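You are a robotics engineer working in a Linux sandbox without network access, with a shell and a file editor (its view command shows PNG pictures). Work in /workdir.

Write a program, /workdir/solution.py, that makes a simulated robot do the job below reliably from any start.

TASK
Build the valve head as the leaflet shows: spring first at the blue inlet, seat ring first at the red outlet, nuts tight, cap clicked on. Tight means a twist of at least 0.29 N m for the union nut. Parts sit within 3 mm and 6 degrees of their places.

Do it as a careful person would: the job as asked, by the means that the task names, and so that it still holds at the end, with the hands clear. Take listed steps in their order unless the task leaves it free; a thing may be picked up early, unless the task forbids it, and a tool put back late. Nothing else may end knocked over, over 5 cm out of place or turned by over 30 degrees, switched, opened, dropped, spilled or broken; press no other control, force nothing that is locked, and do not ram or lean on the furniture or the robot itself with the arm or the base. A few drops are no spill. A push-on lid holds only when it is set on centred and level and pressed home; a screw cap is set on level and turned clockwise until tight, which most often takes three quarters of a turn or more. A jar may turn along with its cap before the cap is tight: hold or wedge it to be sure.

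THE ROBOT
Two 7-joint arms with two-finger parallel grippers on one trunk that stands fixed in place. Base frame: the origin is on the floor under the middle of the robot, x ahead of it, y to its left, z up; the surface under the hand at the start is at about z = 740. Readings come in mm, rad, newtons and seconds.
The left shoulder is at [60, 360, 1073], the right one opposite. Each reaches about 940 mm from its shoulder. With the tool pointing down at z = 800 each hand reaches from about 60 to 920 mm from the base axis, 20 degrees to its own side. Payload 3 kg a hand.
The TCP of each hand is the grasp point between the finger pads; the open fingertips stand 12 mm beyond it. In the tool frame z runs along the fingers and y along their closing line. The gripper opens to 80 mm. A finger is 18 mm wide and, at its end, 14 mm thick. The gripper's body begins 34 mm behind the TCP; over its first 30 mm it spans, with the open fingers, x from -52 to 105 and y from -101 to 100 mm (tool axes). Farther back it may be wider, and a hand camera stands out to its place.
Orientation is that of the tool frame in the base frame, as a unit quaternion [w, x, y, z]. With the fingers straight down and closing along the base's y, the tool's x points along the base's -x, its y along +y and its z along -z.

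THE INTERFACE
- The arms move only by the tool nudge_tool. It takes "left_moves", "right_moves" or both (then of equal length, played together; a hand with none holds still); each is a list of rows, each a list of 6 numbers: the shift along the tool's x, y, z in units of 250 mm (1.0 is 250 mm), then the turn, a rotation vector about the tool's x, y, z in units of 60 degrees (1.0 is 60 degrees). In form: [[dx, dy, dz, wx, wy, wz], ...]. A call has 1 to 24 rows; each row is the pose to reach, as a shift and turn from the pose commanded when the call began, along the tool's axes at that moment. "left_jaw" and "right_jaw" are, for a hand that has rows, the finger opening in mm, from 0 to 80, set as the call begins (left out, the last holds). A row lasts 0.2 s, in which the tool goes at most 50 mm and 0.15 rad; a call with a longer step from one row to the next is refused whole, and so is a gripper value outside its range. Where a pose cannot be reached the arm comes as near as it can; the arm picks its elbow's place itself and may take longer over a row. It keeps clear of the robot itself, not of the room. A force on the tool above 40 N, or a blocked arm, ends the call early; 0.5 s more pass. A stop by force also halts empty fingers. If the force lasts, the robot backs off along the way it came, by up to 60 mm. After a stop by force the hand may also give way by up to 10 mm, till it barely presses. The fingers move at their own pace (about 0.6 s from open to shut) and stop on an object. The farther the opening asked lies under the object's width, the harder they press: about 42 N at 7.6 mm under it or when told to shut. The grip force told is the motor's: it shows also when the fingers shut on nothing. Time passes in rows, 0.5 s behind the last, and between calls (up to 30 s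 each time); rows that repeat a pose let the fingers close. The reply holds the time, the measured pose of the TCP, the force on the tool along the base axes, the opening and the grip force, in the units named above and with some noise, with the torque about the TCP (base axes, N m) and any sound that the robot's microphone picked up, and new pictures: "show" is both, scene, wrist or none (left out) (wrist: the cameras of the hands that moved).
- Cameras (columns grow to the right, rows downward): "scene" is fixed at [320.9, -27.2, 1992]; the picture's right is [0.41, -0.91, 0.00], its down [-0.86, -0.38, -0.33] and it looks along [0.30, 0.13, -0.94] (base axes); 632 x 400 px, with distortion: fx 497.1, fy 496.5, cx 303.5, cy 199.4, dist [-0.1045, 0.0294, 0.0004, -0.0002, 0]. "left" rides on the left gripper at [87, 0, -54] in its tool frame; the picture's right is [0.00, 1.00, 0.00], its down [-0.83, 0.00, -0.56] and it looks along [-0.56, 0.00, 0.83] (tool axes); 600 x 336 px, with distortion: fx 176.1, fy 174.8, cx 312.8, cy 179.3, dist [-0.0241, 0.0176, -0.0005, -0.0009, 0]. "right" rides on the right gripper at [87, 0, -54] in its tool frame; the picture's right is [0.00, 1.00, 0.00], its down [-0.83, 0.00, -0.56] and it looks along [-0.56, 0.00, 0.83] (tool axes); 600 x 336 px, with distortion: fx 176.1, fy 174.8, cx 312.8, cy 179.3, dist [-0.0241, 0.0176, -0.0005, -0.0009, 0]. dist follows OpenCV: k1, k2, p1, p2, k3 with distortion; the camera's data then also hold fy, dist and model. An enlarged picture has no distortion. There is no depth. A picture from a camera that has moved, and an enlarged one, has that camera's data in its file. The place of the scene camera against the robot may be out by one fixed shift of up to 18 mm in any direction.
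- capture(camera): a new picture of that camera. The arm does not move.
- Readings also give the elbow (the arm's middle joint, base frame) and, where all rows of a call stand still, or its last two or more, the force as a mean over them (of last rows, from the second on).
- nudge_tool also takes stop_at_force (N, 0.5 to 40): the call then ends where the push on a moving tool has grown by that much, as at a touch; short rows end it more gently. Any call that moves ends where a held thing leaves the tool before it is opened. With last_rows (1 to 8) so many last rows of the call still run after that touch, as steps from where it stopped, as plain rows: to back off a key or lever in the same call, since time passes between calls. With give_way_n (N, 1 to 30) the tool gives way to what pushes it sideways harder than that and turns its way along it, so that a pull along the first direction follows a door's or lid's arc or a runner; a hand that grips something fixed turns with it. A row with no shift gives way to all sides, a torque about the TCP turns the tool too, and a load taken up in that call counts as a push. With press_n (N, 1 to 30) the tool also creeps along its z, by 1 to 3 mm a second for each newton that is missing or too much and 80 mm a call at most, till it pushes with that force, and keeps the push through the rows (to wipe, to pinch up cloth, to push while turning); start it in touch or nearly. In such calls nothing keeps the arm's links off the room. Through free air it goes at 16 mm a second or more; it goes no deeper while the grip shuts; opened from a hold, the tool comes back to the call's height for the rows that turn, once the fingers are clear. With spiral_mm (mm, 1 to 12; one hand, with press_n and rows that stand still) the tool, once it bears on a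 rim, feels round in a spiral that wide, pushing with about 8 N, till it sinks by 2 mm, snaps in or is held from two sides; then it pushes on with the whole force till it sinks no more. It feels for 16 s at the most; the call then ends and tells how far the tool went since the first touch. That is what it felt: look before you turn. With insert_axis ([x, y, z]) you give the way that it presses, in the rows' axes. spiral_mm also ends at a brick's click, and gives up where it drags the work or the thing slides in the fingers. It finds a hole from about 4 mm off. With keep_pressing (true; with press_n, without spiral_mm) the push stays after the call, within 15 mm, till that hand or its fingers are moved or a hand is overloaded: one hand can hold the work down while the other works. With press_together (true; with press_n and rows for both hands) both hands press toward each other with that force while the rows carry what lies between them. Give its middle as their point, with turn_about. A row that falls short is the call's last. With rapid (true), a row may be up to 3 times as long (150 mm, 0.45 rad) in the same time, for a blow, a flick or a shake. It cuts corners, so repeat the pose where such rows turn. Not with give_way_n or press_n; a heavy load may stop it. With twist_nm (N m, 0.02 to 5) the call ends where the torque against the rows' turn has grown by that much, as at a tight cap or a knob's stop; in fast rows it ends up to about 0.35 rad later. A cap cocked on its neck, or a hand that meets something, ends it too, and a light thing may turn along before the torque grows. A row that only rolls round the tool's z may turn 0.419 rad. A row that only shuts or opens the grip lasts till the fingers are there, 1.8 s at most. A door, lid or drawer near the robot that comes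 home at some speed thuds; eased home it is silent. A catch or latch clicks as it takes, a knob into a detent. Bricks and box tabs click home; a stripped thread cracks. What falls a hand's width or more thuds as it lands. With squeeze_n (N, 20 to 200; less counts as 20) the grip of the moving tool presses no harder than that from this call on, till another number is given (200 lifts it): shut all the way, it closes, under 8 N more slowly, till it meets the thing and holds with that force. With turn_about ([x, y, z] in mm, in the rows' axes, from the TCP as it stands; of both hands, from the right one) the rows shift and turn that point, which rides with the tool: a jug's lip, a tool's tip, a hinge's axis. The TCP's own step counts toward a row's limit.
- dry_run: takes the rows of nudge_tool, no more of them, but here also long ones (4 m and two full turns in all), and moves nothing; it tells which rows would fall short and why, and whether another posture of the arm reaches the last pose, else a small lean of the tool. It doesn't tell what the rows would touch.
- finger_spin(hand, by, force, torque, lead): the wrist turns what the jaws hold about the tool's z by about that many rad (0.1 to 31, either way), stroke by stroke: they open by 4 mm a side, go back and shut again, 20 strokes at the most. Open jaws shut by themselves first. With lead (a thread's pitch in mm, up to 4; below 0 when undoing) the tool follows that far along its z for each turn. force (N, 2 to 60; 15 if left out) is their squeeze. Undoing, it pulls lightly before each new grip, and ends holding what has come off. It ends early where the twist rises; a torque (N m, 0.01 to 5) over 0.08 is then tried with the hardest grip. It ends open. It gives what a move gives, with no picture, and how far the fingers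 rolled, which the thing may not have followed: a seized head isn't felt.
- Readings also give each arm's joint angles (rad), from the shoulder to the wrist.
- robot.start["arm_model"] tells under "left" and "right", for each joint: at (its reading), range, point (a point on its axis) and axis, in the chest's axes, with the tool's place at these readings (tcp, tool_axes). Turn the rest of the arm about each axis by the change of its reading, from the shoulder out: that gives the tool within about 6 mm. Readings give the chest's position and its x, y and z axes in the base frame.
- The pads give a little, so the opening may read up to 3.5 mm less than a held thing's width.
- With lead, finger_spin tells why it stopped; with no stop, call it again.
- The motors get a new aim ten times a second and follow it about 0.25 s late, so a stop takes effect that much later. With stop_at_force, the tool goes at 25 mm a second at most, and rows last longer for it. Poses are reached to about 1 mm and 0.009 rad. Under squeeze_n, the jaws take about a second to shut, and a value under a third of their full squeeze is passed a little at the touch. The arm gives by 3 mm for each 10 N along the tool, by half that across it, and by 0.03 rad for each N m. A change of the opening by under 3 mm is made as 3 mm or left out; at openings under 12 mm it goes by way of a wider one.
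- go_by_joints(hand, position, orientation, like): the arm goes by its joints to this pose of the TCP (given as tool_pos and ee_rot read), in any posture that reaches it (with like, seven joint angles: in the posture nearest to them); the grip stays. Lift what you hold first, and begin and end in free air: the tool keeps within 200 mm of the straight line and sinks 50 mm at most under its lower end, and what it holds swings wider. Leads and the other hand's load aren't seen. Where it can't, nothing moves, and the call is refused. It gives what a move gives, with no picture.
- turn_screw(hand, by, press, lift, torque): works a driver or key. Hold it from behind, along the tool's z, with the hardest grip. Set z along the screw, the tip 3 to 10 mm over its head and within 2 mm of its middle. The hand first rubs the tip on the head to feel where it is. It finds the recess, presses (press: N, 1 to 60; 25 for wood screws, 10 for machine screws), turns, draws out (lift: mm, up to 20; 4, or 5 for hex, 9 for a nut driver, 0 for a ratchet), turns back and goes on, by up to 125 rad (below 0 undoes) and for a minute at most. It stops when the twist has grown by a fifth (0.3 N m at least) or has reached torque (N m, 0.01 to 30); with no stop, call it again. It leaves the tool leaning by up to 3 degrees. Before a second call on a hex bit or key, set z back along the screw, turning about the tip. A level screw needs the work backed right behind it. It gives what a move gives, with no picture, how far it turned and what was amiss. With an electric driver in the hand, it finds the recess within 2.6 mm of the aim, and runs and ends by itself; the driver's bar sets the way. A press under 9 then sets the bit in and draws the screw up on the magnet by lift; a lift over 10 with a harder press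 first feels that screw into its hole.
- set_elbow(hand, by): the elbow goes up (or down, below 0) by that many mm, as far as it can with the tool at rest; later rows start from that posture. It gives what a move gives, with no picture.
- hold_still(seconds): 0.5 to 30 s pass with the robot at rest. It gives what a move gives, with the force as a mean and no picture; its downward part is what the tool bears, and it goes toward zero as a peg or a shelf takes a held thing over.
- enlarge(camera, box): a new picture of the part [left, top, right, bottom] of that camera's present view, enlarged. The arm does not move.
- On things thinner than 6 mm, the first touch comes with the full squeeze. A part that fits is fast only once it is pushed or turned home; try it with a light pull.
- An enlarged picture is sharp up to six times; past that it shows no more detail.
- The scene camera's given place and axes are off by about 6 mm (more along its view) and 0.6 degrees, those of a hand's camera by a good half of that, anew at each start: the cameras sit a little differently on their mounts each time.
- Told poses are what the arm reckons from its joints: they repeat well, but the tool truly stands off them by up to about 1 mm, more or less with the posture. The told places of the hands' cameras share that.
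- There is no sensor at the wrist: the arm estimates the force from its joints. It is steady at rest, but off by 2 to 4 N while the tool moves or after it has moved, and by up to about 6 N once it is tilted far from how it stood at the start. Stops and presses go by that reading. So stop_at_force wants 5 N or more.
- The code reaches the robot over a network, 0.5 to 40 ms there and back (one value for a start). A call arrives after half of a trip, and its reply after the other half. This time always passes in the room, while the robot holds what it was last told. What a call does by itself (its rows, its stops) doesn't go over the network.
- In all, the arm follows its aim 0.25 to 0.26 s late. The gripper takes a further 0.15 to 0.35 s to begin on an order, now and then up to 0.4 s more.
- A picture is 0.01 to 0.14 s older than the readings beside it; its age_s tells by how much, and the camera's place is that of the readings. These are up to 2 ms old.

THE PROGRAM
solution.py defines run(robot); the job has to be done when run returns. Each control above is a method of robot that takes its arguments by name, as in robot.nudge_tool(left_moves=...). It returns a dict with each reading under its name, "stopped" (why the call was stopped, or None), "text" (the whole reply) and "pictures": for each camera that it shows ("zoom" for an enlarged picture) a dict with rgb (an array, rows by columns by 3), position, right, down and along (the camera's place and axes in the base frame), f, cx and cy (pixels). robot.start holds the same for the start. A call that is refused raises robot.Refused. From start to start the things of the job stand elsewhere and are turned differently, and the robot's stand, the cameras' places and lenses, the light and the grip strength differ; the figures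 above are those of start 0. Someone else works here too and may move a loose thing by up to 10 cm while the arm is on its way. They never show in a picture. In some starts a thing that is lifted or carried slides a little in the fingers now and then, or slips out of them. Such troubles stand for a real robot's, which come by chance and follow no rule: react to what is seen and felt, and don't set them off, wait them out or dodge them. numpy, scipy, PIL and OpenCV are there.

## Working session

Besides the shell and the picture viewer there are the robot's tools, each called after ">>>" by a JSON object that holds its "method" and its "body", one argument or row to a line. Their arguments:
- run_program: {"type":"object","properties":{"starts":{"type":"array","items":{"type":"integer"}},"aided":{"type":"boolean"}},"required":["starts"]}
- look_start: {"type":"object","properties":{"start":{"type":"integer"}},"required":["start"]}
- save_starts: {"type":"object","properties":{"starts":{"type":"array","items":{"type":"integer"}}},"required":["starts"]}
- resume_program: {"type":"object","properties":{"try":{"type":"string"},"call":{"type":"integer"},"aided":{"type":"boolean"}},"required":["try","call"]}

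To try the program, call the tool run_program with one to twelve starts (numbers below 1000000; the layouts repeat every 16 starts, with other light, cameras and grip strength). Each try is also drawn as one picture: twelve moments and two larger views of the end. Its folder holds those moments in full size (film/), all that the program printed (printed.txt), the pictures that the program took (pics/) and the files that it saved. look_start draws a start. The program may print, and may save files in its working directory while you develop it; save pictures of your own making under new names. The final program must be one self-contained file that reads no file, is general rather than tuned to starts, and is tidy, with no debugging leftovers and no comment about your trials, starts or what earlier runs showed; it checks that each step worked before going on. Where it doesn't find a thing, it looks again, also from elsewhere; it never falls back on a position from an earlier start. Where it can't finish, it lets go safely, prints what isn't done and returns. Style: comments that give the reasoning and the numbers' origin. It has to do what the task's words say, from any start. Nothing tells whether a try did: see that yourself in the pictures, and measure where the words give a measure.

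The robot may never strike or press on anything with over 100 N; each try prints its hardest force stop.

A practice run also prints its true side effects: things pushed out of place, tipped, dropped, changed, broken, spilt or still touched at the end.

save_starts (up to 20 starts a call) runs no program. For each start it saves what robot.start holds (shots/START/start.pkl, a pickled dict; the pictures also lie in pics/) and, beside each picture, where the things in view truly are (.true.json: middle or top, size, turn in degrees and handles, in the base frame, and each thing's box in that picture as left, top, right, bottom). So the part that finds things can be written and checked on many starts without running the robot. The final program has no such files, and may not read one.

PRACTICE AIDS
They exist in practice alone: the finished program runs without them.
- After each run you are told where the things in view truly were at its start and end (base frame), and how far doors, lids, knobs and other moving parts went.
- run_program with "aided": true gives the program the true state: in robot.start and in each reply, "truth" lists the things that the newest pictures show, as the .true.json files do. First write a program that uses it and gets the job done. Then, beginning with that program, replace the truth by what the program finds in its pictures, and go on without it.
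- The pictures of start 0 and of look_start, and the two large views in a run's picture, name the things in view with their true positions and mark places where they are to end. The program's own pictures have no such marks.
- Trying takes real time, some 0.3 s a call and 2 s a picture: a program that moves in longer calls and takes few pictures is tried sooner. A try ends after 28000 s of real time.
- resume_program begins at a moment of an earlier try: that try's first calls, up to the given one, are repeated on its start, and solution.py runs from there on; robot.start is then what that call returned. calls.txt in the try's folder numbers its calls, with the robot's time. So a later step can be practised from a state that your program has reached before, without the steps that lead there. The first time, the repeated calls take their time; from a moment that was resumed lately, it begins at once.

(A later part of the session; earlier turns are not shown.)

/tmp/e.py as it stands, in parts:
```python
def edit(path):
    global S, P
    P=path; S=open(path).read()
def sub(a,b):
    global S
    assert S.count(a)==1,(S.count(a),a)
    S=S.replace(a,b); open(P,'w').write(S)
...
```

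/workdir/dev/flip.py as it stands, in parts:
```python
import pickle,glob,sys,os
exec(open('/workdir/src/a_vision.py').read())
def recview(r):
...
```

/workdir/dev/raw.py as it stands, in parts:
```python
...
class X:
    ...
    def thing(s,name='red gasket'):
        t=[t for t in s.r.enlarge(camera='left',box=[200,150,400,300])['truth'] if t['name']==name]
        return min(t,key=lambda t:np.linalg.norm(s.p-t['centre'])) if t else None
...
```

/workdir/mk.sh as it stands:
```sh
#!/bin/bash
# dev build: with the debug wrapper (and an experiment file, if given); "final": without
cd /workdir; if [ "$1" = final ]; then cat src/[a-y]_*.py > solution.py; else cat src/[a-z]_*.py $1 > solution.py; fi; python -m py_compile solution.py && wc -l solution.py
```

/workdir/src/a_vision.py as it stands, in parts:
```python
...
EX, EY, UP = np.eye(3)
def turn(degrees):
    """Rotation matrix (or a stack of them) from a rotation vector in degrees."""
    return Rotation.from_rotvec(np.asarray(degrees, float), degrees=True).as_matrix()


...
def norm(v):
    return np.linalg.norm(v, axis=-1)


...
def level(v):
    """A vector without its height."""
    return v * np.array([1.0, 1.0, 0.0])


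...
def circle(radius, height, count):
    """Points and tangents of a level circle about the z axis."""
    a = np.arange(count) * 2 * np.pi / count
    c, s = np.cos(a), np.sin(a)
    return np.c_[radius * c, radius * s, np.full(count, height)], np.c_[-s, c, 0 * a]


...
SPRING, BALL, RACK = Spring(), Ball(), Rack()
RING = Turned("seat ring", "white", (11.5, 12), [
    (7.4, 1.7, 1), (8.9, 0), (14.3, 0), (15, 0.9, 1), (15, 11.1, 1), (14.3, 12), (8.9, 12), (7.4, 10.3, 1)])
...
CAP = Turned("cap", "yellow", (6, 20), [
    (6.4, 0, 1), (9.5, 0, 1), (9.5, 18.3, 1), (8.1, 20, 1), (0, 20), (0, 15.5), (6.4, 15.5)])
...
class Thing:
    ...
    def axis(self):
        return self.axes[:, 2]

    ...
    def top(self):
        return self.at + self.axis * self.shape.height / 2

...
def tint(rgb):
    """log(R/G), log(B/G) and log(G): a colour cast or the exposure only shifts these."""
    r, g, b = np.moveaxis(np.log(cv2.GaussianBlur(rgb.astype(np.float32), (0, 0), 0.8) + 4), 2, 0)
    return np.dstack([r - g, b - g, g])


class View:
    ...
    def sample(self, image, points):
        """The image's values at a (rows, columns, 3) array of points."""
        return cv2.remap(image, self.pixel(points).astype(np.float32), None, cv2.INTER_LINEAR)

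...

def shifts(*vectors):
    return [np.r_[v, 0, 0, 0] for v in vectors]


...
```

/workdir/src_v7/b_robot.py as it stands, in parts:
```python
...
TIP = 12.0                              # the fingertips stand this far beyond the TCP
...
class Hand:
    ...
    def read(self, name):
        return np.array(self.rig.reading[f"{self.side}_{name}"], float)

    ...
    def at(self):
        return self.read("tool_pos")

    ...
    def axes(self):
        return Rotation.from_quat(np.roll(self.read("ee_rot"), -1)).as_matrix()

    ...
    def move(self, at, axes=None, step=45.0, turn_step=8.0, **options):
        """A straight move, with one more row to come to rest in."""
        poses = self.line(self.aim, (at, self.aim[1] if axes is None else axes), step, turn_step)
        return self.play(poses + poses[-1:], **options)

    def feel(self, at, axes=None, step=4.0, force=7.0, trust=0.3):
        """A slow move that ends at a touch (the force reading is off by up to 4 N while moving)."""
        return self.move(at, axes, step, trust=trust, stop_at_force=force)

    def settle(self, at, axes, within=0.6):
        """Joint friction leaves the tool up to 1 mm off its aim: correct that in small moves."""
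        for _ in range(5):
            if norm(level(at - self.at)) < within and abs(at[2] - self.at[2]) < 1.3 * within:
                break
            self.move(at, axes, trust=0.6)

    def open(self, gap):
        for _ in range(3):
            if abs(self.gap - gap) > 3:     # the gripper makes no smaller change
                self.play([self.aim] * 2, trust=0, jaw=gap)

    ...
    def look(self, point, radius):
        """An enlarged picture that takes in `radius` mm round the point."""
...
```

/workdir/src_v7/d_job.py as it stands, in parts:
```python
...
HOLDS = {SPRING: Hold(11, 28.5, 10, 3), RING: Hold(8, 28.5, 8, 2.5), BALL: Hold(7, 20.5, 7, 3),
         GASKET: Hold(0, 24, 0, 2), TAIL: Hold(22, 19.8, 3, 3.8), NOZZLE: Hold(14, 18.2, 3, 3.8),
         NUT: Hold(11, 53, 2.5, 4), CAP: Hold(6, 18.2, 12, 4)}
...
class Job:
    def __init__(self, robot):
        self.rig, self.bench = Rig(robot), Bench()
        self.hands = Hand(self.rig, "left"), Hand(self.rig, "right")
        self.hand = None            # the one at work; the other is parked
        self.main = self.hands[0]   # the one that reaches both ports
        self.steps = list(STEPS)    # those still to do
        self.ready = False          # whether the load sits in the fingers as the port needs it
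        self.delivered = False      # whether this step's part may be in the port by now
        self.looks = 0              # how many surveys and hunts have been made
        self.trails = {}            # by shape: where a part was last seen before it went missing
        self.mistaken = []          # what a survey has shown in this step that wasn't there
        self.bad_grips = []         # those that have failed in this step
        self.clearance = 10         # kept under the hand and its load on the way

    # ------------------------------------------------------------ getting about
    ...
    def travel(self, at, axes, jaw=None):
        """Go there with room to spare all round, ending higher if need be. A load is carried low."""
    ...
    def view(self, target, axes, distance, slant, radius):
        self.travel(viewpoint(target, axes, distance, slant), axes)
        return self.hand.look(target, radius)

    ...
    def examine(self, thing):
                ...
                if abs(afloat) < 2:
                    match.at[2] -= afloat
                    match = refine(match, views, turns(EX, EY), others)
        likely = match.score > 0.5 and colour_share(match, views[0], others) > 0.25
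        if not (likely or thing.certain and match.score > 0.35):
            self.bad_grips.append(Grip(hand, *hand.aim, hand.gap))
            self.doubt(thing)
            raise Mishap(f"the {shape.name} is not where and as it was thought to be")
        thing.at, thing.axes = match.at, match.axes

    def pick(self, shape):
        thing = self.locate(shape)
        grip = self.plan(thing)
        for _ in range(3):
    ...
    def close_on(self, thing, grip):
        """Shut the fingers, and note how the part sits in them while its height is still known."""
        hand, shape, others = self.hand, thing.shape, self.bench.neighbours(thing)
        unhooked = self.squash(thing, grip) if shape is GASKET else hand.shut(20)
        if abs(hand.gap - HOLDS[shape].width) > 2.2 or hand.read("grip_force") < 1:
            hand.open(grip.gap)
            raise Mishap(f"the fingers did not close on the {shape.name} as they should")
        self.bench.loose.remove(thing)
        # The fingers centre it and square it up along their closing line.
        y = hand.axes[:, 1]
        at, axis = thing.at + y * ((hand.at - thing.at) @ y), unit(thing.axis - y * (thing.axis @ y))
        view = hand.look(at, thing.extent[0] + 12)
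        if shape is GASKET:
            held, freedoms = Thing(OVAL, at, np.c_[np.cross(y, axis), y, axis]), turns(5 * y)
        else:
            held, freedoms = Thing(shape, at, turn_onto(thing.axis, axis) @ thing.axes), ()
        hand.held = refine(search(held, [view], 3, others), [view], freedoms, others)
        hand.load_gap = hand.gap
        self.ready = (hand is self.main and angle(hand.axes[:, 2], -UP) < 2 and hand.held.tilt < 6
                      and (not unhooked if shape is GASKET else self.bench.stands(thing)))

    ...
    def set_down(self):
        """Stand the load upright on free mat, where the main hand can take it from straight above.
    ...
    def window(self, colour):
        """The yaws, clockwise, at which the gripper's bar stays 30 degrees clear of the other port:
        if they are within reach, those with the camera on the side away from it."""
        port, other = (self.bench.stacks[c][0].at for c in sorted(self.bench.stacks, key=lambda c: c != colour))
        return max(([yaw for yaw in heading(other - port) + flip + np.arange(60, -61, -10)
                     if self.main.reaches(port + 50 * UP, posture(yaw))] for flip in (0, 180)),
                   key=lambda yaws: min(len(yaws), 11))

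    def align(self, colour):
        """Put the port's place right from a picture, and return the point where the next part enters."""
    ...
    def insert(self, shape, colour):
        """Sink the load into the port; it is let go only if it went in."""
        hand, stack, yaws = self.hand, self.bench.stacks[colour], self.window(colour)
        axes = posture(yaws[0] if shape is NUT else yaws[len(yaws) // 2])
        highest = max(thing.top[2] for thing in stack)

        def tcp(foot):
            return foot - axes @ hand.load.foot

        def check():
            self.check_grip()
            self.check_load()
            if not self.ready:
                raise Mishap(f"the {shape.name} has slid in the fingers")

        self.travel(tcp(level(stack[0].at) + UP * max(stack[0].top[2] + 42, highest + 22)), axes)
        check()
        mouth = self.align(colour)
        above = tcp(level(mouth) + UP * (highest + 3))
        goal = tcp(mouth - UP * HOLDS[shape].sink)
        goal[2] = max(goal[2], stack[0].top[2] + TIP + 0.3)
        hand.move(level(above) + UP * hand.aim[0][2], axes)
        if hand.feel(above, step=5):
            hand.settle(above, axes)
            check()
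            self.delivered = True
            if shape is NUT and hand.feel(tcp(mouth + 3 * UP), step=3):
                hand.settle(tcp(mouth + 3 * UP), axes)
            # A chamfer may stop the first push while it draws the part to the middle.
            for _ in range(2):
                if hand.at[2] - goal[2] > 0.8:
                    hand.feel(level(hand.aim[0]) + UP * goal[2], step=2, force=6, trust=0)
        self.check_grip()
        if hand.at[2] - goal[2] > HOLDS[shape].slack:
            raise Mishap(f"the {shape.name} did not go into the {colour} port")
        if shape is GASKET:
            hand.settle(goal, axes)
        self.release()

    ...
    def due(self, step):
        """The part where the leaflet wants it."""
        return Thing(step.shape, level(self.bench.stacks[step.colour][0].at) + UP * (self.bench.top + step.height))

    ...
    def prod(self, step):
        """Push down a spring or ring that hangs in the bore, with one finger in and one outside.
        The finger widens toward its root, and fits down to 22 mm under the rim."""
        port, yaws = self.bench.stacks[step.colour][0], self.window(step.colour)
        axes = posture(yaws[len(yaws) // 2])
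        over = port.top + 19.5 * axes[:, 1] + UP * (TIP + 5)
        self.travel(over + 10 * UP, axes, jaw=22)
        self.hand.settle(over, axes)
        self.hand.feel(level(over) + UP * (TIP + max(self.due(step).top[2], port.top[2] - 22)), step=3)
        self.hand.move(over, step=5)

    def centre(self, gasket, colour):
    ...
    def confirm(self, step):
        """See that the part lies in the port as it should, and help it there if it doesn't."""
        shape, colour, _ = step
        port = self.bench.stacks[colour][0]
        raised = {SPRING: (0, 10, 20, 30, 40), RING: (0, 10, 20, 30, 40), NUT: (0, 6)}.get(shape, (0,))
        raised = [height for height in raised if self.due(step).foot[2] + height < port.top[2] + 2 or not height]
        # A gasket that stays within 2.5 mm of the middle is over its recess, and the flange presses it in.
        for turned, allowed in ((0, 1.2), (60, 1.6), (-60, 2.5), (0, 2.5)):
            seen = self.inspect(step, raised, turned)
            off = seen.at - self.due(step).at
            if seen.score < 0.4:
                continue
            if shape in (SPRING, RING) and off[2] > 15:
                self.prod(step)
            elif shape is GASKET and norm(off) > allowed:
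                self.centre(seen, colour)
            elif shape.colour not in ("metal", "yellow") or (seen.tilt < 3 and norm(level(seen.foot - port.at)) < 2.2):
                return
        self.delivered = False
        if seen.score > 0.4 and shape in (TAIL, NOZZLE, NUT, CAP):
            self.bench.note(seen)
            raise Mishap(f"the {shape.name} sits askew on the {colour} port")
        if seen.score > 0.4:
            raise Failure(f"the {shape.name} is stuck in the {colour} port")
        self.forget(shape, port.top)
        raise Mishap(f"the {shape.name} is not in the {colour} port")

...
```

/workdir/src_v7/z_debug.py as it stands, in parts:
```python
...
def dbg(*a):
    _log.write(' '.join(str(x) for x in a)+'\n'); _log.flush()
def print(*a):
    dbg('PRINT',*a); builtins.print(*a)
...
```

```bash
cd /workdir; rm -rf src_v8; cp -r src src_v8; cat > /tmp/ed.py <<'EOF'
exec(open('/workdir/dev/e.py').read())
edit('/workdir/src/a_vision.py')
sub('''def shifts(*vectors):''','''def shows_mouth(cap, view):
    """Whether a cap that stands on end is upside down, which its outline doesn't tell. Its closed end is
    evenly bright; its mouth is darker than the lip by a quarter or more, and the test asks half of that."""
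    light, end = tint(view.rgb)[..., 2].copy(), cap.at + UP * CAP.height / 2
    mouth, lip = (view.sample(light, end + circle(radius, 0, 24)[0][None]).mean() for radius in (4.4, 7.7))
    return mouth < lip - 0.15


def shifts(*vectors):''')
edit('/workdir/src/d_job.py')
sub('''        thing.at, thing.axes = match.at, match.axes

    def pick(''','''        thing.at, thing.axes = match.at, match.axes
        if shape is CAP and abs(thing.axis[2]) > 0.98 and shows_mouth(thing, views[0]) != (thing.tilt > 90):
            thing.axes = thing.axes @ turn(180 * EX)

    def pick(''')
sub('''        self.bad_grips = []         # those that have failed in this step
''','''        self.bad_grips = []         # those that have failed in this step
        self.misses = 0             # how often the load has not gone in since it was taken
''')
sub('''        hand.load_gap = hand.gap
''','''        hand.load_gap, self.misses = hand.gap, 0
''')
sub('''        """Sink the load into the port; it is let go only if it went in."""
''','''        """Sink the load into the port; it is let go only if it went in. After a miss the aim is taken
        0.9 mm aside (about twice its scatter) to each side in turn, and then the part is taken anew."""
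''')
sub('''        mouth = self.align(colour)
''','''        mouth = self.align(colour) + 0.9 * axes @ (0 * EX, EX, -EX, EY, -EY)[self.misses]
''')
sub('''        if hand.at[2] - goal[2] > HOLDS[shape].slack:
            raise Mishap''','''        if hand.at[2] - goal[2] > HOLDS[shape].slack:
            self.misses += 1
            self.ready &= self.misses < 5
            raise Mishap''')
sub('''        The finger widens toward its root, and fits down to 22 mm under the rim."""
        port, yaws = self.bench.stacks[step.colour][0], self.window(step.colour)
''','''        The finger widens toward its root, and fits down to 22 mm under the rim. Where the part is
        wedged, the arm is sent 4 mm past the touch, which makes about 12 N."""
        hand, port, yaws = self.hand, self.bench.stacks[step.colour][0], self.window(step.colour)
''')
sub('''        self.travel(over + 10 * UP, axes, jaw=22)
        self.hand.settle(over, axes)
        self.hand.feel(level(over) + UP * (TIP + max(self.due(step).top[2], port.top[2] - 22)), step=3)
        self.hand.move(over, step=5)
''','''        bottom = level(over) + UP * (TIP + max(self.due(step).top[2], port.top[2] - 22))
        self.travel(over + 10 * UP, axes, jaw=22)
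        hand.settle(over, axes)
        for _ in range(3):
            if hand.feel(bottom, step=3):
                break
            hand.move(level(over) + UP * max(hand.at[2] - 4, bottom[2]), step=1.5, trust=0)
        hand.move(over, step=5)
''')
sub('''            if shape in (SPRING, RING) and off[2] > 15:
''','''            # A ring that is wedged aslant in the mouth is too high to be in the middle of the picture's bore.
            if shape in (SPRING, RING) and off[2] > 15 or shape is RING and norm(level(off)) > allowed - 0.3:
''')
EOF
python /tmp/ed.py; cat dev/insp.py; grep -h "\[inspect\] seat ring" runs/05[2-6]*/log.txt | head -40
```

```text
import re,glob,numpy as np,collections
R=collections.defaultdict(list)
for f in sorted(glob.glob('/workdir/runs/0[45]*/log.txt')):
    L=open(f).read().split('\n')
    for i,l in enumerate(L):
        m=re.match(r"> inspect \['(seat ring|spring|gasket|ball) (\w+)'\]",l)
        if not m: continue
        port=None; c=[]
        for k in L[i+1:i+40]:
            if k.startswith('> ') or k.startswith('PRINT'): break
            q=re.match(r"\s*fit#(\d+) \[inspect\] ([a-z ]+) at (\[[^]]*\]) tilt \S+ score (\S+) col \S+ *(?:\| err (\[[^]]*\]) tilt (\d+))?",k)
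            if q and q[2]=='port': port=np.array(eval(q[3])); ps=float(q[4])
            elif q and q[5]: c.append((float(q[4]),np.array(eval(q[3])),np.array(eval(q[5])),int(q[6]),q[1]))
        if port is None or not c: continue
        b=max(c,key=lambda x:x[0]-0.004*x[1][2])
        R[m[1]+' '+m[2]].append((round(float(np.hypot(*(b[1]-port)[:2])),1),b[0],round(b[2][2]),b[3],ps,f.split('/')[3],b[4]))
for k,v in R.items():
    print(k,len(v),'off pct',np.percentile([x[0] for x in v],[50,90,97]).round(1),'score pct',np.percentile([x[1] for x in v],[3,10,50]).round(2))
    for x in sorted(v,reverse=True):
        if x[0]>1.3 or abs(x[2])>3 or (x[3]>8 and 'ball' not in k) or x[1]<0.45: print('   ',x)
  fit#45 [inspect] seat ring at [687.2, -66.3, 761.2] tilt 0.0 score 0.45 col 0.08 | err [0.2, -2.3, -9.8] tilt 10
  fit#46 [inspect] seat ring at [687.1, -66.1, 771.2] tilt 0.0 score 0.74 col 0.17 | err [0.1, -2.1, 0.2] tilt 10
  fit#47 [inspect] seat ring at [685.8, -65.7, 781.2] tilt 0.0 score 0.55 col 0.17 | err [-1.2, -1.7, 10.2] tilt 10
  fit#48 [inspect] seat ring at [686.8, -66.1, 791.2] tilt 0.0 score 0.49 col 0.00 | err [-0.2, -2.1, 20.2] tilt 10
  fit#49 [inspect] seat ring at [686.2, -67.7, 801.2] tilt 0.0 score 0.59 col 0.00 | err [-0.8, -3.7, 30.2] tilt 10
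  fit#73 [inspect] seat ring at [596.8, -50.2, 794.2] tilt 0.0 score 0.73 col 1.00 | err [0.8, -1.2, 1.2] tilt 2
  fit#74 [inspect] seat ring at [595.9, -51.3, 804.2] tilt 0.0 score 0.74 col 1.00 | err [-0.1, -2.3, 11.2] tilt 2
  fit#75 [inspect] seat ring at [595.1, -49.6, 814.2] tilt 0.0 score 0.62 col 0.74 | err [-0.9, -0.6, 21.2] tilt 2
  fit#45 [inspect] seat ring at [687.5, -65.1, 760.7] tilt 0.0 score 0.84 col 0.00 | err [0.5, -0.1, 0.7] tilt 0
  fit#46 [inspect] seat ring at [686.2, -66.0, 770.7] tilt 0.0 score 0.52 col 0.00 | err [-0.8, -1.0, 10.7] tilt 0
  fit#47 [inspect] seat ring at [687.3, -66.3, 780.7] tilt 0.0 score 0.38 col 0.00 | err [0.3, -1.3, 20.7] tilt 0
  fit#48 [inspect] seat ring at [686.4, -65.3, 790.7] tilt 0.0 score 0.43 col 0.00 | err [-0.6, -0.3, 30.7] tilt 0
  fit#49 [inspect] seat ring at [689.7, -67.2, 800.7] tilt 0.0 score 0.55 col 0.00 | err [2.7, -2.2, 40.7] tilt 0
  fit#73 [inspect] seat ring at [596.7, -50.1, 793.7] tilt 0.0 score 0.64 col 1.00 | err [0.7, -1.1, 0.7] tilt 3
  fit#74 [inspect] seat ring at [596.0, -50.4, 803.7] tilt 0.0 score 0.66 col 1.00 | err [-0.0, -1.4, 10.7] tilt 3
  fit#75 [inspect] seat ring at [595.3, -50.6, 813.7] tilt 0.0 score 0.52 col 0.52 | err [-0.7, -1.6, 20.7] tilt 3
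  fit#45 [inspect] seat ring at [496.7, 13.5, 760.2] tilt 0.0 score 0.80 col 0.00 | err [-0.3, -0.5, 0.2] tilt 0
  fit#46 [inspect] seat ring at [496.7, 11.8, 770.2] tilt 0.0 score 0.43 col 0.00 | err [-0.3, -2.2, 10.2] tilt 0
  fit#47 [inspect] seat ring at [495.7, 12.2, 780.2] tilt 0.0 score 0.34 col 0.00 | err [-1.3, -1.8, 20.2] tilt 0
  fit#48 [inspect] seat ring at [496.8, 11.3, 790.2] tilt 0.0 score 0.38 col 0.00 | err [-0.2, -2.7, 30.2] tilt 0
  fit#49 [inspect] seat ring at [497.2, 14.2, 800.2] tilt 0.0 score 0.48 col 0.00 | err [0.2, 0.2, 40.2] tilt 0
  fit#73 [inspect] seat ring at [529.1, -73.1, 793.2] tilt 0.0 score 0.89 col 0.08 | err [0.1, -0.1, 0.2] tilt 2
  fit#74 [inspect] seat ring at [528.8, -73.6, 803.2] tilt 0.0 score 0.64 col 0.00 | err [-0.2, -0.6, 10.2] tilt 2
  fit#75 [inspect] seat ring at [528.7, -73.4, 813.2] tilt 0.0 score 0.61 col 0.00 | err [-0.3, -0.4, 20.2] tilt 2
  fit#45 [inspect] seat ring at [519.7, 79.7, 760.4] tilt 0.0 score 0.80 col 0.00 | err [-0.3, 0.7, 0.4] tilt 0
  fit#46 [inspect] seat ring at [518.8, 79.5, 770.4] tilt 0.0 score 0.35 col 0.00 | err [-1.2, 0.5, 10.4] tilt 0
  fit#47 [inspect] seat ring at [521.1, 77.4, 780.4] tilt 0.0 score 0.33 col 0.00 | err [1.1, -1.6, 20.4] tilt 0
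  fit#48 [inspect] seat ring at [523.9, 79.0, 790.4] tilt 0.0 score 0.28 col 0.00 | err [3.9, 0.0, 30.4] tilt 0
  fit#49 [inspect] seat ring at [519.4, 80.1, 800.4] tilt 0.0 score 0.40 col 0.00 | err [-0.6, 1.1, 40.4] tilt 0
  fit#76 [inspect] seat ring at [599.6, 123.7, 793.4] tilt 0.0 score 0.52 col 1.00 | err [-0.4, -0.3, -5.6] tilt 14
  fit#77 [inspect] seat ring at [601.2, 123.8, 803.4] tilt 0.0 score 0.54 col 1.00 | err [1.2, -0.2, 4.4] tilt 14
  fit#78 [inspect] seat ring at [601.0, 122.2, 813.4] tilt 0.0 score 0.53 col 0.73 | err [1.0, -1.8, 14.4] tilt 14
  fit#46 [inspect] seat ring at [496.6, 15.1, 760.6] tilt 0.0 score 0.30 col 0.42 | err [-0.4, 1.1, -38.4] tilt 17
  fit#47 [inspect] seat ring at [497.1, 16.3, 770.6] tilt 0.0 score 0.28 col 0.38 | err [0.1, 2.3, -28.4] tilt 17
  fit#48 [inspect] seat ring at [494.9, 12.4, 780.6] tilt 0.0 score 0.30 col 0.74 | err [-2.1, -1.6, -18.4] tilt 17
  fit#49 [inspect] seat ring at [497.6, 13.5, 790.6] tilt 0.0 score 0.50 col 0.83 | err [0.6, -0.5, -8.4] tilt 17
  fit#50 [inspect] seat ring at [497.3, 13.9, 800.6] tilt 0.0 score 0.63 col 0.75 | err [0.3, -0.1, 1.6] tilt 17
  fit#52 [inspect] seat ring at [498.0, 12.6, 760.6] tilt 0.0 score 0.76 col 0.00 | err [1.0, -1.4, 0.6] tilt 0
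  fit#53 [inspect] seat ring at [498.1, 12.9, 770.6] tilt 0.0 score 0.45 col 0.00 | err [1.1, -1.1, 10.6] tilt 0
  fit#54 [inspect] seat ring at [498.3, 12.0, 780.6] tilt 0.0 score 0.40 col 0.00 | err [1.3, -2.0, 20.6] tilt 0
```

```bash
cd /workdir; cat > dev/x9.py <<'EOF'


# flip experiment: turn the cap mouth-up first (by misleading the program), then do the job
_begin=Job.begin; _ex=Job.examine; FL=dict(on=False,inv=False)
def _examine(self,thing):
    if FL['on'] and FL['inv']: thing.axes=thing.axes@turn(180*EX)
    FL['inv']=False
    _ex(self,thing)
    if FL['on']: thing.axes=thing.axes@turn(180*EX); FL['inv']=True
Job.examine=_examine
def _mybegin(j):
    _begin(j); steps=list(j.steps); j.steps.sort(key=lambda s:s.shape is not CAP); FL['on']=True
    tilt=lambda:[t['tilt'] for t in _truth if t['name']=='nozzle cap']
    for _ in range(8):
        try:
            if not j.hand.load: j.pick(CAP)
            j.set_down(); j.hand.look(j.bench.loose[-1].at,60)
            dbg('  FLIP',tilt())
            if tilt() and tilt()[0]>170: break
        except Mishap as m: dbg('PRINT  M:',m)
    print('flipped to',tilt()); FL['on']=False; j.steps=steps
Job.begin=_mybegin
EOF
./mk.sh dev/x9.py; awk 'length>120{print FILENAME": "FNR}' src/[a-d]*.py
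```

```text
2021 solution.py
```

>>> {"method": "run_program", "body": {
  "starts": [1608,1611,1612,1613,1614,1615],
  "aided": true
}}

```text
start 1608: the program ran to its end; ended at 1715 s after 1241 calls; force stops 0; side effects: none; picture: runs/057_start1608/film.png
truly, at the start (base frame, mm): valve head body middle [642.0, -50.0, 773.0], turned -10.0 degrees; valve spring middle [618.0, 184.0, 750.0], turned -61.0 degrees; valve ball middle [707.0, 27.0, 751.0], turned 20.0 degrees; seat ring middle [743.0, 217.0, 746.0], turned -69.0 degrees; red gasket middle [837.0, 112.0, 756.0], turned -90.0 degrees; seat ring middle [840.0, 280.0, 746.0], turned 30.0 degrees; valve ball middle [764.0, -40.0, 751.0], turned 94.0 degrees; valve spring middle [668.0, 303.0, 750.0], turned -59.0 degrees; red gasket middle [826.0, 38.0, 753.0], turned -91.0 degrees; barbed hose tail middle [705.0, 121.0, 762.0], turned -119.0 degrees; filling nozzle middle [597.0, 254.0, 767.0], turned 49.0 degrees; union nut middle [490.0, 301.0, 749.0], turned 57.0 degrees; union nut middle [651.0, 420.0, 749.0], turned -23.0 degrees; nozzle cap middle [842.0, 218.0, 750.0], turned -177.0 degrees; coil nut middle [667.0, -207.0, 746.0], turned -90.0 degrees; coil nut middle [742.0, -207.0, 746.0], turned -90.0 degrees
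truly, at the end (base frame, mm): valve head body middle [642.0, -50.0, 773.0], turned -10.0 degrees; valve spring middle [596.0, -49.0, 764.0], turned 34.0 degrees; valve ball middle [596.0, -49.0, 780.0], turned 83.0 degrees; seat ring middle [687.0, -65.0, 760.0], turned -68.0 degrees; red gasket middle [686.0, -64.0, 802.0], turned -49.0 degrees; seat ring middle [596.0, -49.0, 793.0], turned 84.0 degrees; valve ball middle [687.0, -65.0, 773.0], turned 95.0 degrees; valve spring middle [687.0, -65.0, 789.0], turned 7.0 degrees; red gasket middle [596.0, -49.0, 802.0], turned -3.0 degrees; barbed hose tail middle [596.0, -49.0, 827.0], turned -160.0 degrees; filling nozzle middle [686.0, -65.0, 831.0], turned 56.0 degrees; union nut middle [687.0, -64.0, 807.0], turned 105.0 degrees; union nut middle [596.0, -49.0, 807.0], turned 22.0 degrees; nozzle cap middle [686.0, -65.0, 853.0], turned -169.0 degrees; coil nut middle [667.0, -207.0, 746.0], turned -90.0 degrees
flipped to [180]
Trying again: the seat ring slipped out of the fingers.
Trying again: the seat ring slipped out of the fingers.
Trying again: the seat ring is not where and as it was thought to be.
Trying again: the spring has slid in the fingers.
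Trying again: there was no room to take the gasket.
Trying again: the union nut slipped out of the fingers.
The valve head is built.
FINAL [('d body', 773, 0), ('spring', 764, 0), ('e ball', 780, 87), ('t ring', 760, 0), ('gasket', 802, 0), ('t ring', 793, 5), ('e ball', 773, 8), ('spring', 789, 1), ('gasket', 802, 0), ('e tail', 827, 0), ('nozzle', 831, 0), ('on nut', 807, 0), ('on nut', 807, 0), ('le cap', 853, 0)]

start 1611: the program ran to its end; ended at 1263 s after 940 calls; force stops 0; side effects: none; picture: runs/057_start1611/film.png
truly, at the start (base frame, mm): valve head body middle [506.0, -32.0, 773.0], turned 110.0 degrees; valve spring middle [589.0, 214.0, 750.0], turned -126.0 degrees; valve ball middle [601.0, -92.0, 751.0], turned 172.0 degrees; seat ring middle [591.0, 101.0, 746.0], turned -121.0 degrees; red gasket middle [733.0, 114.0, 756.0], turned -88.0 degrees; seat ring middle [753.0, 239.0, 746.0], turned -133.0 degrees; valve ball middle [756.0, -154.0, 751.0], turned 122.0 degrees; valve spring middle [544.0, 295.0, 750.0], turned -70.0 degrees; red gasket middle [738.0, 2.0, 748.0], turned -102.0 degrees; barbed hose tail middle [700.0, 446.0, 762.0], turned -60.0 degrees; filling nozzle middle [631.0, 336.0, 767.0], turned -10.0 degrees; union nut middle [460.0, 236.0, 749.0], turned -30.0 degrees; union nut middle [514.0, 412.0, 749.0], turned -177.0 degrees; nozzle cap middle [824.0, 362.0, 750.0], turned 145.0 degrees; coil nut middle [567.0, -207.0, 746.0], turned -90.0 degrees; coil nut middle [642.0, -207.0, 746.0], turned -90.0 degrees
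truly, at the end (base frame, mm): valve head body middle [507.0, -31.0, 773.0], turned 110.0 degrees; valve spring middle [529.0, -71.0, 764.0], turned -149.0 degrees; valve ball middle [529.0, -71.0, 780.0], turned 157.0 degrees; seat ring middle [498.0, 14.0, 760.0], turned -113.0 degrees; red gasket middle [498.0, 15.0, 802.0], turned -32.0 degrees; seat ring middle [529.0, -72.0, 793.0], turned -156.0 degrees; valve ball middle [498.0, 14.0, 773.0], turned -131.0 degrees; valve spring middle [498.0, 15.0, 789.0], turned -70.0 degrees; red gasket middle [529.0, -72.0, 802.0], turned -68.0 degrees; barbed hose tail middle [530.0, -71.0, 827.0], turned 159.0 degrees; filling nozzle middle [498.0, 15.0, 831.0], turned -4.0 degrees; union nut middle [498.0, 14.0, 807.0], turned 17.0 degrees; union nut middle [529.0, -72.0, 807.0], turned -150.0 degrees; nozzle cap middle [498.0, 15.0, 854.0], turned 178.0 degrees; coil nut middle [567.0, -207.0, 746.0], turned -90.0 degrees; blue valve middle [692.0, -367.0, 773.0], turned -90.0 degrees
flipped to [180]
Trying again: the fingers did not close on the gasket as they should.
The valve head is built.
FINAL [('d body', 773, 0), ('spring', 764, 0), ('e ball', 780, 58), ('t ring', 760, 0), ('gasket', 802, 0), ('t ring', 793, 5), ('e ball', 773, 20), ('spring', 789, 3), ('gasket', 802, 0), ('e tail', 827, 0), ('nozzle', 831, 0), ('on nut', 807, 0), ('on nut', 807, 0), ('le cap', 854, 0)]

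start 1612: the program ran to its end; ended at 1954 s after 1358 calls; force stops 0; side effects: none; picture: runs/057_start1612/film.png
truly, at the start (base frame, mm): valve head body middle [622.0, -62.0, 773.0], turned -87.0 degrees; valve spring middle [654.0, 144.0, 750.0], turned -68.0 degrees; valve ball middle [629.0, 253.0, 751.0], turned -164.0 degrees; seat ring middle [569.0, 150.0, 746.0], turned -115.0 degrees; red gasket middle [738.0, 122.0, 756.0], turned -87.0 degrees; seat ring middle [680.0, 290.0, 746.0], turned 160.0 degrees; valve ball middle [531.0, 87.0, 751.0], turned -47.0 degrees; valve spring middle [502.0, 262.0, 750.0], turned -96.0 degrees; red gasket middle [737.0, 64.0, 756.0], turned -86.0 degrees; barbed hose tail middle [463.0, 134.0, 762.0], turned 78.0 degrees; filling nozzle middle [595.0, 85.0, 767.0], turned 18.0 degrees; union nut middle [418.0, 261.0, 749.0], turned -39.0 degrees; union nut middle [527.0, 409.0, 749.0], turned -102.0 degrees; nozzle cap middle [766.0, 334.0, 750.0], turned -166.0 degrees; coil nut middle [567.0, -207.0, 746.0], turned -90.0 degrees; coil nut middle [642.0, -207.0, 746.0], turned -90.0 degrees
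truly, at the end (base frame, mm): valve head body middle [623.0, -62.0, 773.0], turned -87.0 degrees; valve spring middle [613.0, -16.0, 764.0], turned -140.0 degrees; valve ball middle [618.0, -108.0, 773.0], turned -138.0 degrees; seat ring middle [618.0, -108.0, 760.0], turned -129.0 degrees; red gasket middle [618.0, -108.0, 802.0], turned -154.0 degrees; seat ring middle [613.0, -16.0, 793.0], turned 154.0 degrees; valve ball middle [613.0, -16.0, 781.0], turned -112.0 degrees; valve spring middle [618.0, -108.0, 789.0], turned -81.0 degrees; red gasket middle [613.0, -17.0, 802.0], turned -153.0 degrees; barbed hose tail middle [613.0, -17.0, 827.0], turned -31.0 degrees; filling nozzle middle [618.0, -108.0, 831.0], turned 146.0 degrees; union nut middle [618.0, -108.0, 807.0], turned 2.0 degrees; union nut middle [613.0, -16.0, 807.0], turned -82.0 degrees; nozzle cap middle [618.0, -108.0, 853.0], turned -167.0 degrees; coil nut middle [567.0, -207.0, 746.0], turned -90.0 degrees; blue valve middle [692.0, -367.0, 773.0], turned -90.0 degrees
flipped to [180]
Trying again: the nozzle slipped out of the fingers.
Trying again: there was no room to take the nozzle.
Trying again: the nozzle met something above the mat.
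The valve head is built.
FINAL [('d body', 773, 0), ('spring', 764, 0), ('e ball', 773, 61), ('t ring', 760, 0), ('gasket', 802, 0), ('t ring', 793, 3), ('e ball', 781, 4), ('spring', 789, 3), ('gasket', 802, 0), ('e tail', 827, 0), ('nozzle', 831, 0), ('on nut', 807, 0), ('on nut', 807, 0), ('le cap', 853, 0)]

start 1613: the program ran to its end; ended at 1445 s after 1052 calls; force stops 0; side effects: none; picture: runs/057_start1613/film.png
truly, at the start (base frame, mm): valve head body middle [659.0, 45.0, 773.0], turned -93.0 degrees; valve spring middle [709.0, 207.0, 750.0], turned -82.0 degrees; valve ball middle [765.0, -59.0, 751.0], turned -176.0 degrees; seat ring middle [766.0, 125.0, 746.0], turned -65.0 degrees; red gasket middle [834.0, 119.0, 756.0], turned -96.0 degrees; seat ring middle [774.0, 211.0, 746.0], turned 33.0 degrees; valve ball middle [584.0, 184.0, 751.0], turned -176.0 degrees; valve spring middle [643.0, 238.0, 750.0], turned -82.0 degrees; red gasket middle [837.0, 54.0, 756.0], turned -90.0 degrees; barbed hose tail middle [579.0, 260.0, 762.0], turned 69.0 degrees; filling nozzle middle [849.0, 254.0, 767.0], turned -129.0 degrees; union nut middle [615.0, 454.0, 749.0], turned 28.0 degrees; union nut middle [737.0, 357.0, 749.0], turned -141.0 degrees; nozzle cap middle [807.0, 400.0, 750.0], turned 13.0 degrees; coil nut middle [667.0, -207.0, 746.0], turned -90.0 degrees; coil nut middle [742.0, -207.0, 746.0], turned -90.0 degrees
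truly, at the end (base frame, mm): valve head body middle [659.0, 45.0, 773.0], turned -93.0 degrees; valve spring middle [650.0, -1.0, 789.0], turned -84.0 degrees; valve ball middle [655.0, 91.0, 780.0], turned 29.0 degrees; seat ring middle [654.0, 91.0, 793.0], turned -34.0 degrees; valve ball middle [649.0, -1.0, 773.0], turned 180.0 degrees; valve spring middle [655.0, 91.0, 764.0], turned -118.0 degrees; barbed hose tail middle [654.0, 92.0, 827.0], turned 66.0 degrees; filling nozzle middle [650.0, -1.0, 831.0], turned 145.0 degrees; union nut middle [654.0, 91.0, 807.0], turned -67.0 degrees; union nut middle [650.0, -1.0, 807.0], turned -104.0 degrees; nozzle cap middle [650.0, -1.0, 853.0], turned -128.0 degrees; coil nut middle [667.0, -207.0, 746.0], turned -90.0 degrees
flipped to [180]
Trying again: the cap is not where and as it was thought to be.
Trying again: the cap did not go into the red port.
The valve head is built.
FINAL [('d body', 773, 0), ('spring', 789, 3), ('e ball', 780, 117), ('t ring', 760, 0), ('gasket', 802, 0), ('t ring', 793, 4), ('e ball', 773, 21), ('spring', 764, 0), ('gasket', 802, 0), ('e tail', 827, 0), ('nozzle', 831, 0), ('on nut', 807, 0), ('on nut', 807, 0), ('le cap', 853, 0)]

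start 1614: the program ran to its end; ended at 1597 s after 1138 calls; force stops 0; side effects: none; picture: runs/057_start1614/film.png
truly, at the start (base frame, mm): valve head body middle [660.0, 135.0, 773.0], turned -75.0 degrees; valve spring middle [777.0, 274.0, 750.0], turned -76.0 degrees; valve ball middle [717.0, 16.0, 751.0], turned -17.0 degrees; seat ring middle [832.0, 238.0, 746.0], turned -96.0 degrees; red gasket middle [837.0, 162.0, 756.0], turned -90.0 degrees; seat ring middle [748.0, 355.0, 746.0], turned -73.0 degrees; valve ball middle [659.0, 25.0, 751.0], turned -26.0 degrees; valve spring middle [625.0, 252.0, 750.0], turned 153.0 degrees; red gasket middle [835.0, 79.0, 756.0], turned -86.0 degrees; barbed hose tail middle [763.0, -55.0, 762.0], turned -159.0 degrees; filling nozzle middle [917.0, 492.0, 767.0], turned 65.0 degrees; union nut middle [587.0, 346.0, 749.0], turned 55.0 degrees; union nut middle [782.0, 425.0, 749.0], turned -14.0 degrees; nozzle cap middle [850.0, 375.0, 750.0], turned -97.0 degrees; coil nut middle [667.0, -157.0, 746.0], turned -90.0 degrees; coil nut middle [742.0, -157.0, 746.0], turned -90.0 degrees
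truly, at the end (base frame, mm): valve head body middle [661.0, 136.0, 773.0], turned -75.0 degrees; valve spring middle [666.0, 90.0, 789.0], turned -89.0 degrees; valve ball middle [642.0, 178.0, 780.0], turned 98.0 degrees; seat ring middle [666.0, 89.0, 760.0], turned -150.0 degrees; red gasket middle [667.0, 89.0, 802.0], turned -146.0 degrees; seat ring middle [643.0, 179.0, 793.0], turned -93.0 degrees; valve ball middle [666.0, 89.0, 773.0], turned -74.0 degrees; valve spring middle [642.0, 178.0, 764.0], turned 123.0 degrees; barbed hose tail middle [644.0, 178.0, 827.0], turned -124.0 degrees; filling nozzle middle [667.0, 91.0, 831.0], turned 83.0 degrees; union nut middle [666.0, 89.0, 807.0], turned 94.0 degrees; union nut middle [643.0, 178.0, 807.0], turned 94.0 degrees; nozzle cap middle [667.0, 91.0, 854.0], turned -144.0 degrees
flipped to [180]
Trying again: the fingers did not close on the gasket as they should.
Trying again: the rack is in the way of the fingers.
Trying again: the fingers did not close on the gasket as they should.
Trying again: the fingers did not close on the gasket as they should.
Trying again: the gasket is not where and as it was thought to be.
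Trying again: the fingers did not close on the gasket as they should.
Trying again: the fingers did not close on the gasket as they should.
Trying again: the fingers did not close on the gasket as they should.
The valve head is built.
FINAL [('d body', 773, 0), ('spring', 789, 3), ('e ball', 780, 137), ('t ring', 760, 0), ('gasket', 802, 0), ('t ring', 793, 5), ('e ball', 773, 13), ('spring', 764, 0), ('gasket', 802, 0), ('e tail', 827, 0), ('nozzle', 831, 0), ('on nut', 807, 0), ('on nut', 807, 0), ('le cap', 854, 0)]

start 1615: the program ran to its end; ended at 1478 s after 1076 calls; force stops 0; side effects: none; picture: runs/057_start1615/film.png
truly, at the start (base frame, mm): valve head body middle [564.0, 96.0, 773.0], turned -151.0 degrees; valve spring middle [554.0, 273.0, 750.0], turned -61.0 degrees; valve ball middle [835.0, 139.0, 751.0], turned 89.0 degrees; seat ring middle [690.0, 242.0, 746.0], turned -68.0 degrees; red gasket middle [776.0, 157.0, 756.0], turned -88.0 degrees; seat ring middle [798.0, 265.0, 746.0], turned -91.0 degrees; valve ball middle [765.0, -101.0, 751.0], turned -177.0 degrees; valve spring middle [621.0, 339.0, 750.0], turned 109.0 degrees; red gasket middle [788.0, 48.0, 752.0], turned -86.0 degrees; barbed hose tail middle [700.0, 129.0, 762.0], turned 100.0 degrees; filling nozzle middle [873.0, 506.0, 767.0], turned -20.0 degrees; union nut middle [584.0, 443.0, 749.0], turned -157.0 degrees; union nut middle [737.0, 455.0, 749.0], turned 75.0 degrees; nozzle cap middle [769.0, 386.0, 750.0], turned -151.0 degrees; coil nut middle [617.0, -157.0, 746.0], turned -90.0 degrees; coil nut middle [692.0, -157.0, 746.0], turned -90.0 degrees
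truly, at the end (base frame, mm): valve head body middle [565.0, 95.0, 773.0], turned -151.0 degrees; valve spring middle [521.0, 79.0, 789.0], turned -122.0 degrees; valve ball middle [521.0, 80.0, 773.0], turned -39.0 degrees; seat ring middle [521.0, 80.0, 760.0], turned -70.0 degrees; red gasket middle [522.0, 80.0, 802.0], turned 130.0 degrees; seat ring middle [602.0, 124.0, 793.0], turned 114.0 degrees; valve ball middle [601.0, 124.0, 781.0], turned 73.0 degrees; valve spring middle [601.0, 124.0, 764.0], turned 10.0 degrees; red gasket middle [602.0, 124.0, 802.0], turned -154.0 degrees; barbed hose tail middle [602.0, 124.0, 827.0], turned 99.0 degrees; filling nozzle middle [522.0, 80.0, 831.0], turned 147.0 degrees; union nut middle [521.0, 80.0, 807.0], turned -113.0 degrees; union nut middle [602.0, 124.0, 807.0], turned 117.0 degrees; nozzle cap middle [522.0, 80.0, 854.0], turned -79.0 degrees; coil nut middle [617.0, -157.0, 746.0], turned -90.0 degrees; blue valve middle [742.0, -317.0, 773.0], turned -90.0 degrees
flipped to [180]
Trying again: the spring has slid in the fingers.
Trying again: the seat ring slipped out of the fingers.
Trying again: the nozzle has slid in the fingers.
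The valve head is built.
FINAL [('d body', 773, 0), ('spring', 789, 2), ('e ball', 773, 37), ('t ring', 760, 0), ('gasket', 802, 0), ('t ring', 793, 1), ('e ball', 781, 12), ('spring', 764, 0), ('gasket', 802, 0), ('e tail', 827, 0), ('nozzle', 831, 0), ('on nut', 807, 0), ('on nut', 807, 0), ('le cap', 854, 0)]
```

```bash
cd /workdir; for d in runs/057_*; do echo $d; grep -h "^> prod\|^> centre\|^> shove" $d/log.txt | cut -c1-60; tail -1 $d/log.txt; done; python dev/insp.py | grep -v "^    " ; python dev/insp.py | grep 057_; grep -n "PRINT\|^> fit\|^> hunt\|^> set_down" runs/057_start1613/log.txt | tail -22 | cut -c1-120
```

```text
runs/057_start1608
> prod ['seat ring red'] call 182 real 140
> prod ['seat ring blue'] call 461 real 359
> prod ['seat ring blue'] call 470 real 365
elbow max 398.0 calls 1241 real 1280.867203950882 cpu 135.272469115 rss 451
runs/057_start1611
elbow max 394.9 calls 940 real 1054.8430786132812 cpu 82.409836105 rss 459
runs/057_start1612
> shove [] call 220 real 230
> shove [] call 282 real 286
> prod ['spring red'] call 582 real 555
> centre ['red'] call 656 real 614
> shove [] call 757 real 698
elbow max 405.2 calls 1358 real 1472.299810886383 cpu 210.560307724 rss 460
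runs/057_start1613
elbow max 417.0 calls 1052 real 1155.369833946228 cpu 102.071728879 rss 485
runs/057_start1614
> prod ['seat ring red'] call 184 real 139
elbow max 421.0 calls 1138 real 1193.9045197963715 cpu 118.585450914 rss 471
runs/057_start1615
> prod ['seat ring blue'] call 376 real 282
elbow max 415.0 calls 1076 real 1118.6595013141632 cpu 105.741851992 rss 461
spring blue 49 off pct [0.6 1.  1.2] score pct [0.42 0.43 0.48]
seat ring red 59 off pct [0.4 1.4 2.2] score pct [0.56 0.63 0.79]
ball blue 48 off pct [0.8 1.2 1.4] score pct [0.52 0.61 0.74]
ball red 48 off pct [0.6 0.9 1.2] score pct [0.65 0.71 0.8 ]
seat ring blue 51 off pct [0.5 1.4 2.4] score pct [0.57 0.64 0.76]
spring red 59 off pct [0.7 1.9 2.3] score pct [0.47 0.5  0.56]
gasket blue 53 off pct [1.5 3.3 3.5] score pct [0.39 0.68 0.85]
gasket red 53 off pct [0.8 3.6 4. ] score pct [0.63 0.66 0.83]
    (2.3, 0.52, 0, 19, 0.64, '057_start1614', '58')
    (0.9, 0.6, 0, 17, 0.75, '057_start1608', '58')
    (2.4, 0.69, 3, 18, 0.66, '057_start1615', '92')
    (1.4, 0.75, 10, 3, 0.76, '057_start1608', '98')
    (1.1, 0.72, 10, 3, 0.77, '057_start1608', '94')
    (2.1, 0.58, 10, 3, 0.81, '057_start1613', '92')
    (1.2, 0.61, 20, 3, 0.78, '057_start1612', '100')
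    (3.1, 0.86, 0, 0, 0.34, '057_start1613', '109')
    (3.0, 0.68, 0, 0, 0.38, '057_start1612', '114')
    (2.9, 0.71, 0, 0, 0.38, '057_start1614', '141')
    (1.1, 0.82, -2, 10, 0.48, '057_start1615', '122')
    (4.2, 0.72, 0, 0, 0.37, '057_start1612', '124')
    (3.0, 0.85, 0, 0, 0.35, '057_start1613', '125')
    (0.8, 0.53, -2, 10, 0.47, '057_start1614', '157')
    (0.6, 0.74, -2, 10, 0.49, '057_start1615', '132')
380:> fit ['seat ring blue'] call 249 real 196
421:> fit ['spring red'] call 272 real 213
461:> fit ['gasket blue'] call 294 real 229
503:> set_down [] call 323 real 247
562:> fit ['gasket red'] call 365 real 281
593:> set_down [] call 383 real 295
646:> fit ['hose tail blue'] call 419 real 329
687:> fit ['nozzle red'] call 445 real 359
706:> set_down [] call 454 real 372
757:> fit ['union nut red'] call 490 real 408
947:> fit ['union nut blue'] call 661 real 675
972:> set_down [] call 676 real 685
1002:> set_down [] call 696 real 700
1033:> set_down [] call 717 real 715
1066:> set_down [] call 740 real 732
1261:> fit ['cap red'] call 916 real 1035
1285:> set_down [] call 929 real 1047
1331:> set_down [] call 959 real 1071
1360:> hunt ['cap'] call 978 real 1087
1390:PRINT Trying again: the cap is not where and as it was thought to be.
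1425:PRINT Trying again: the cap did not go into the red port.
1455:PRINT The valve head is built.
```

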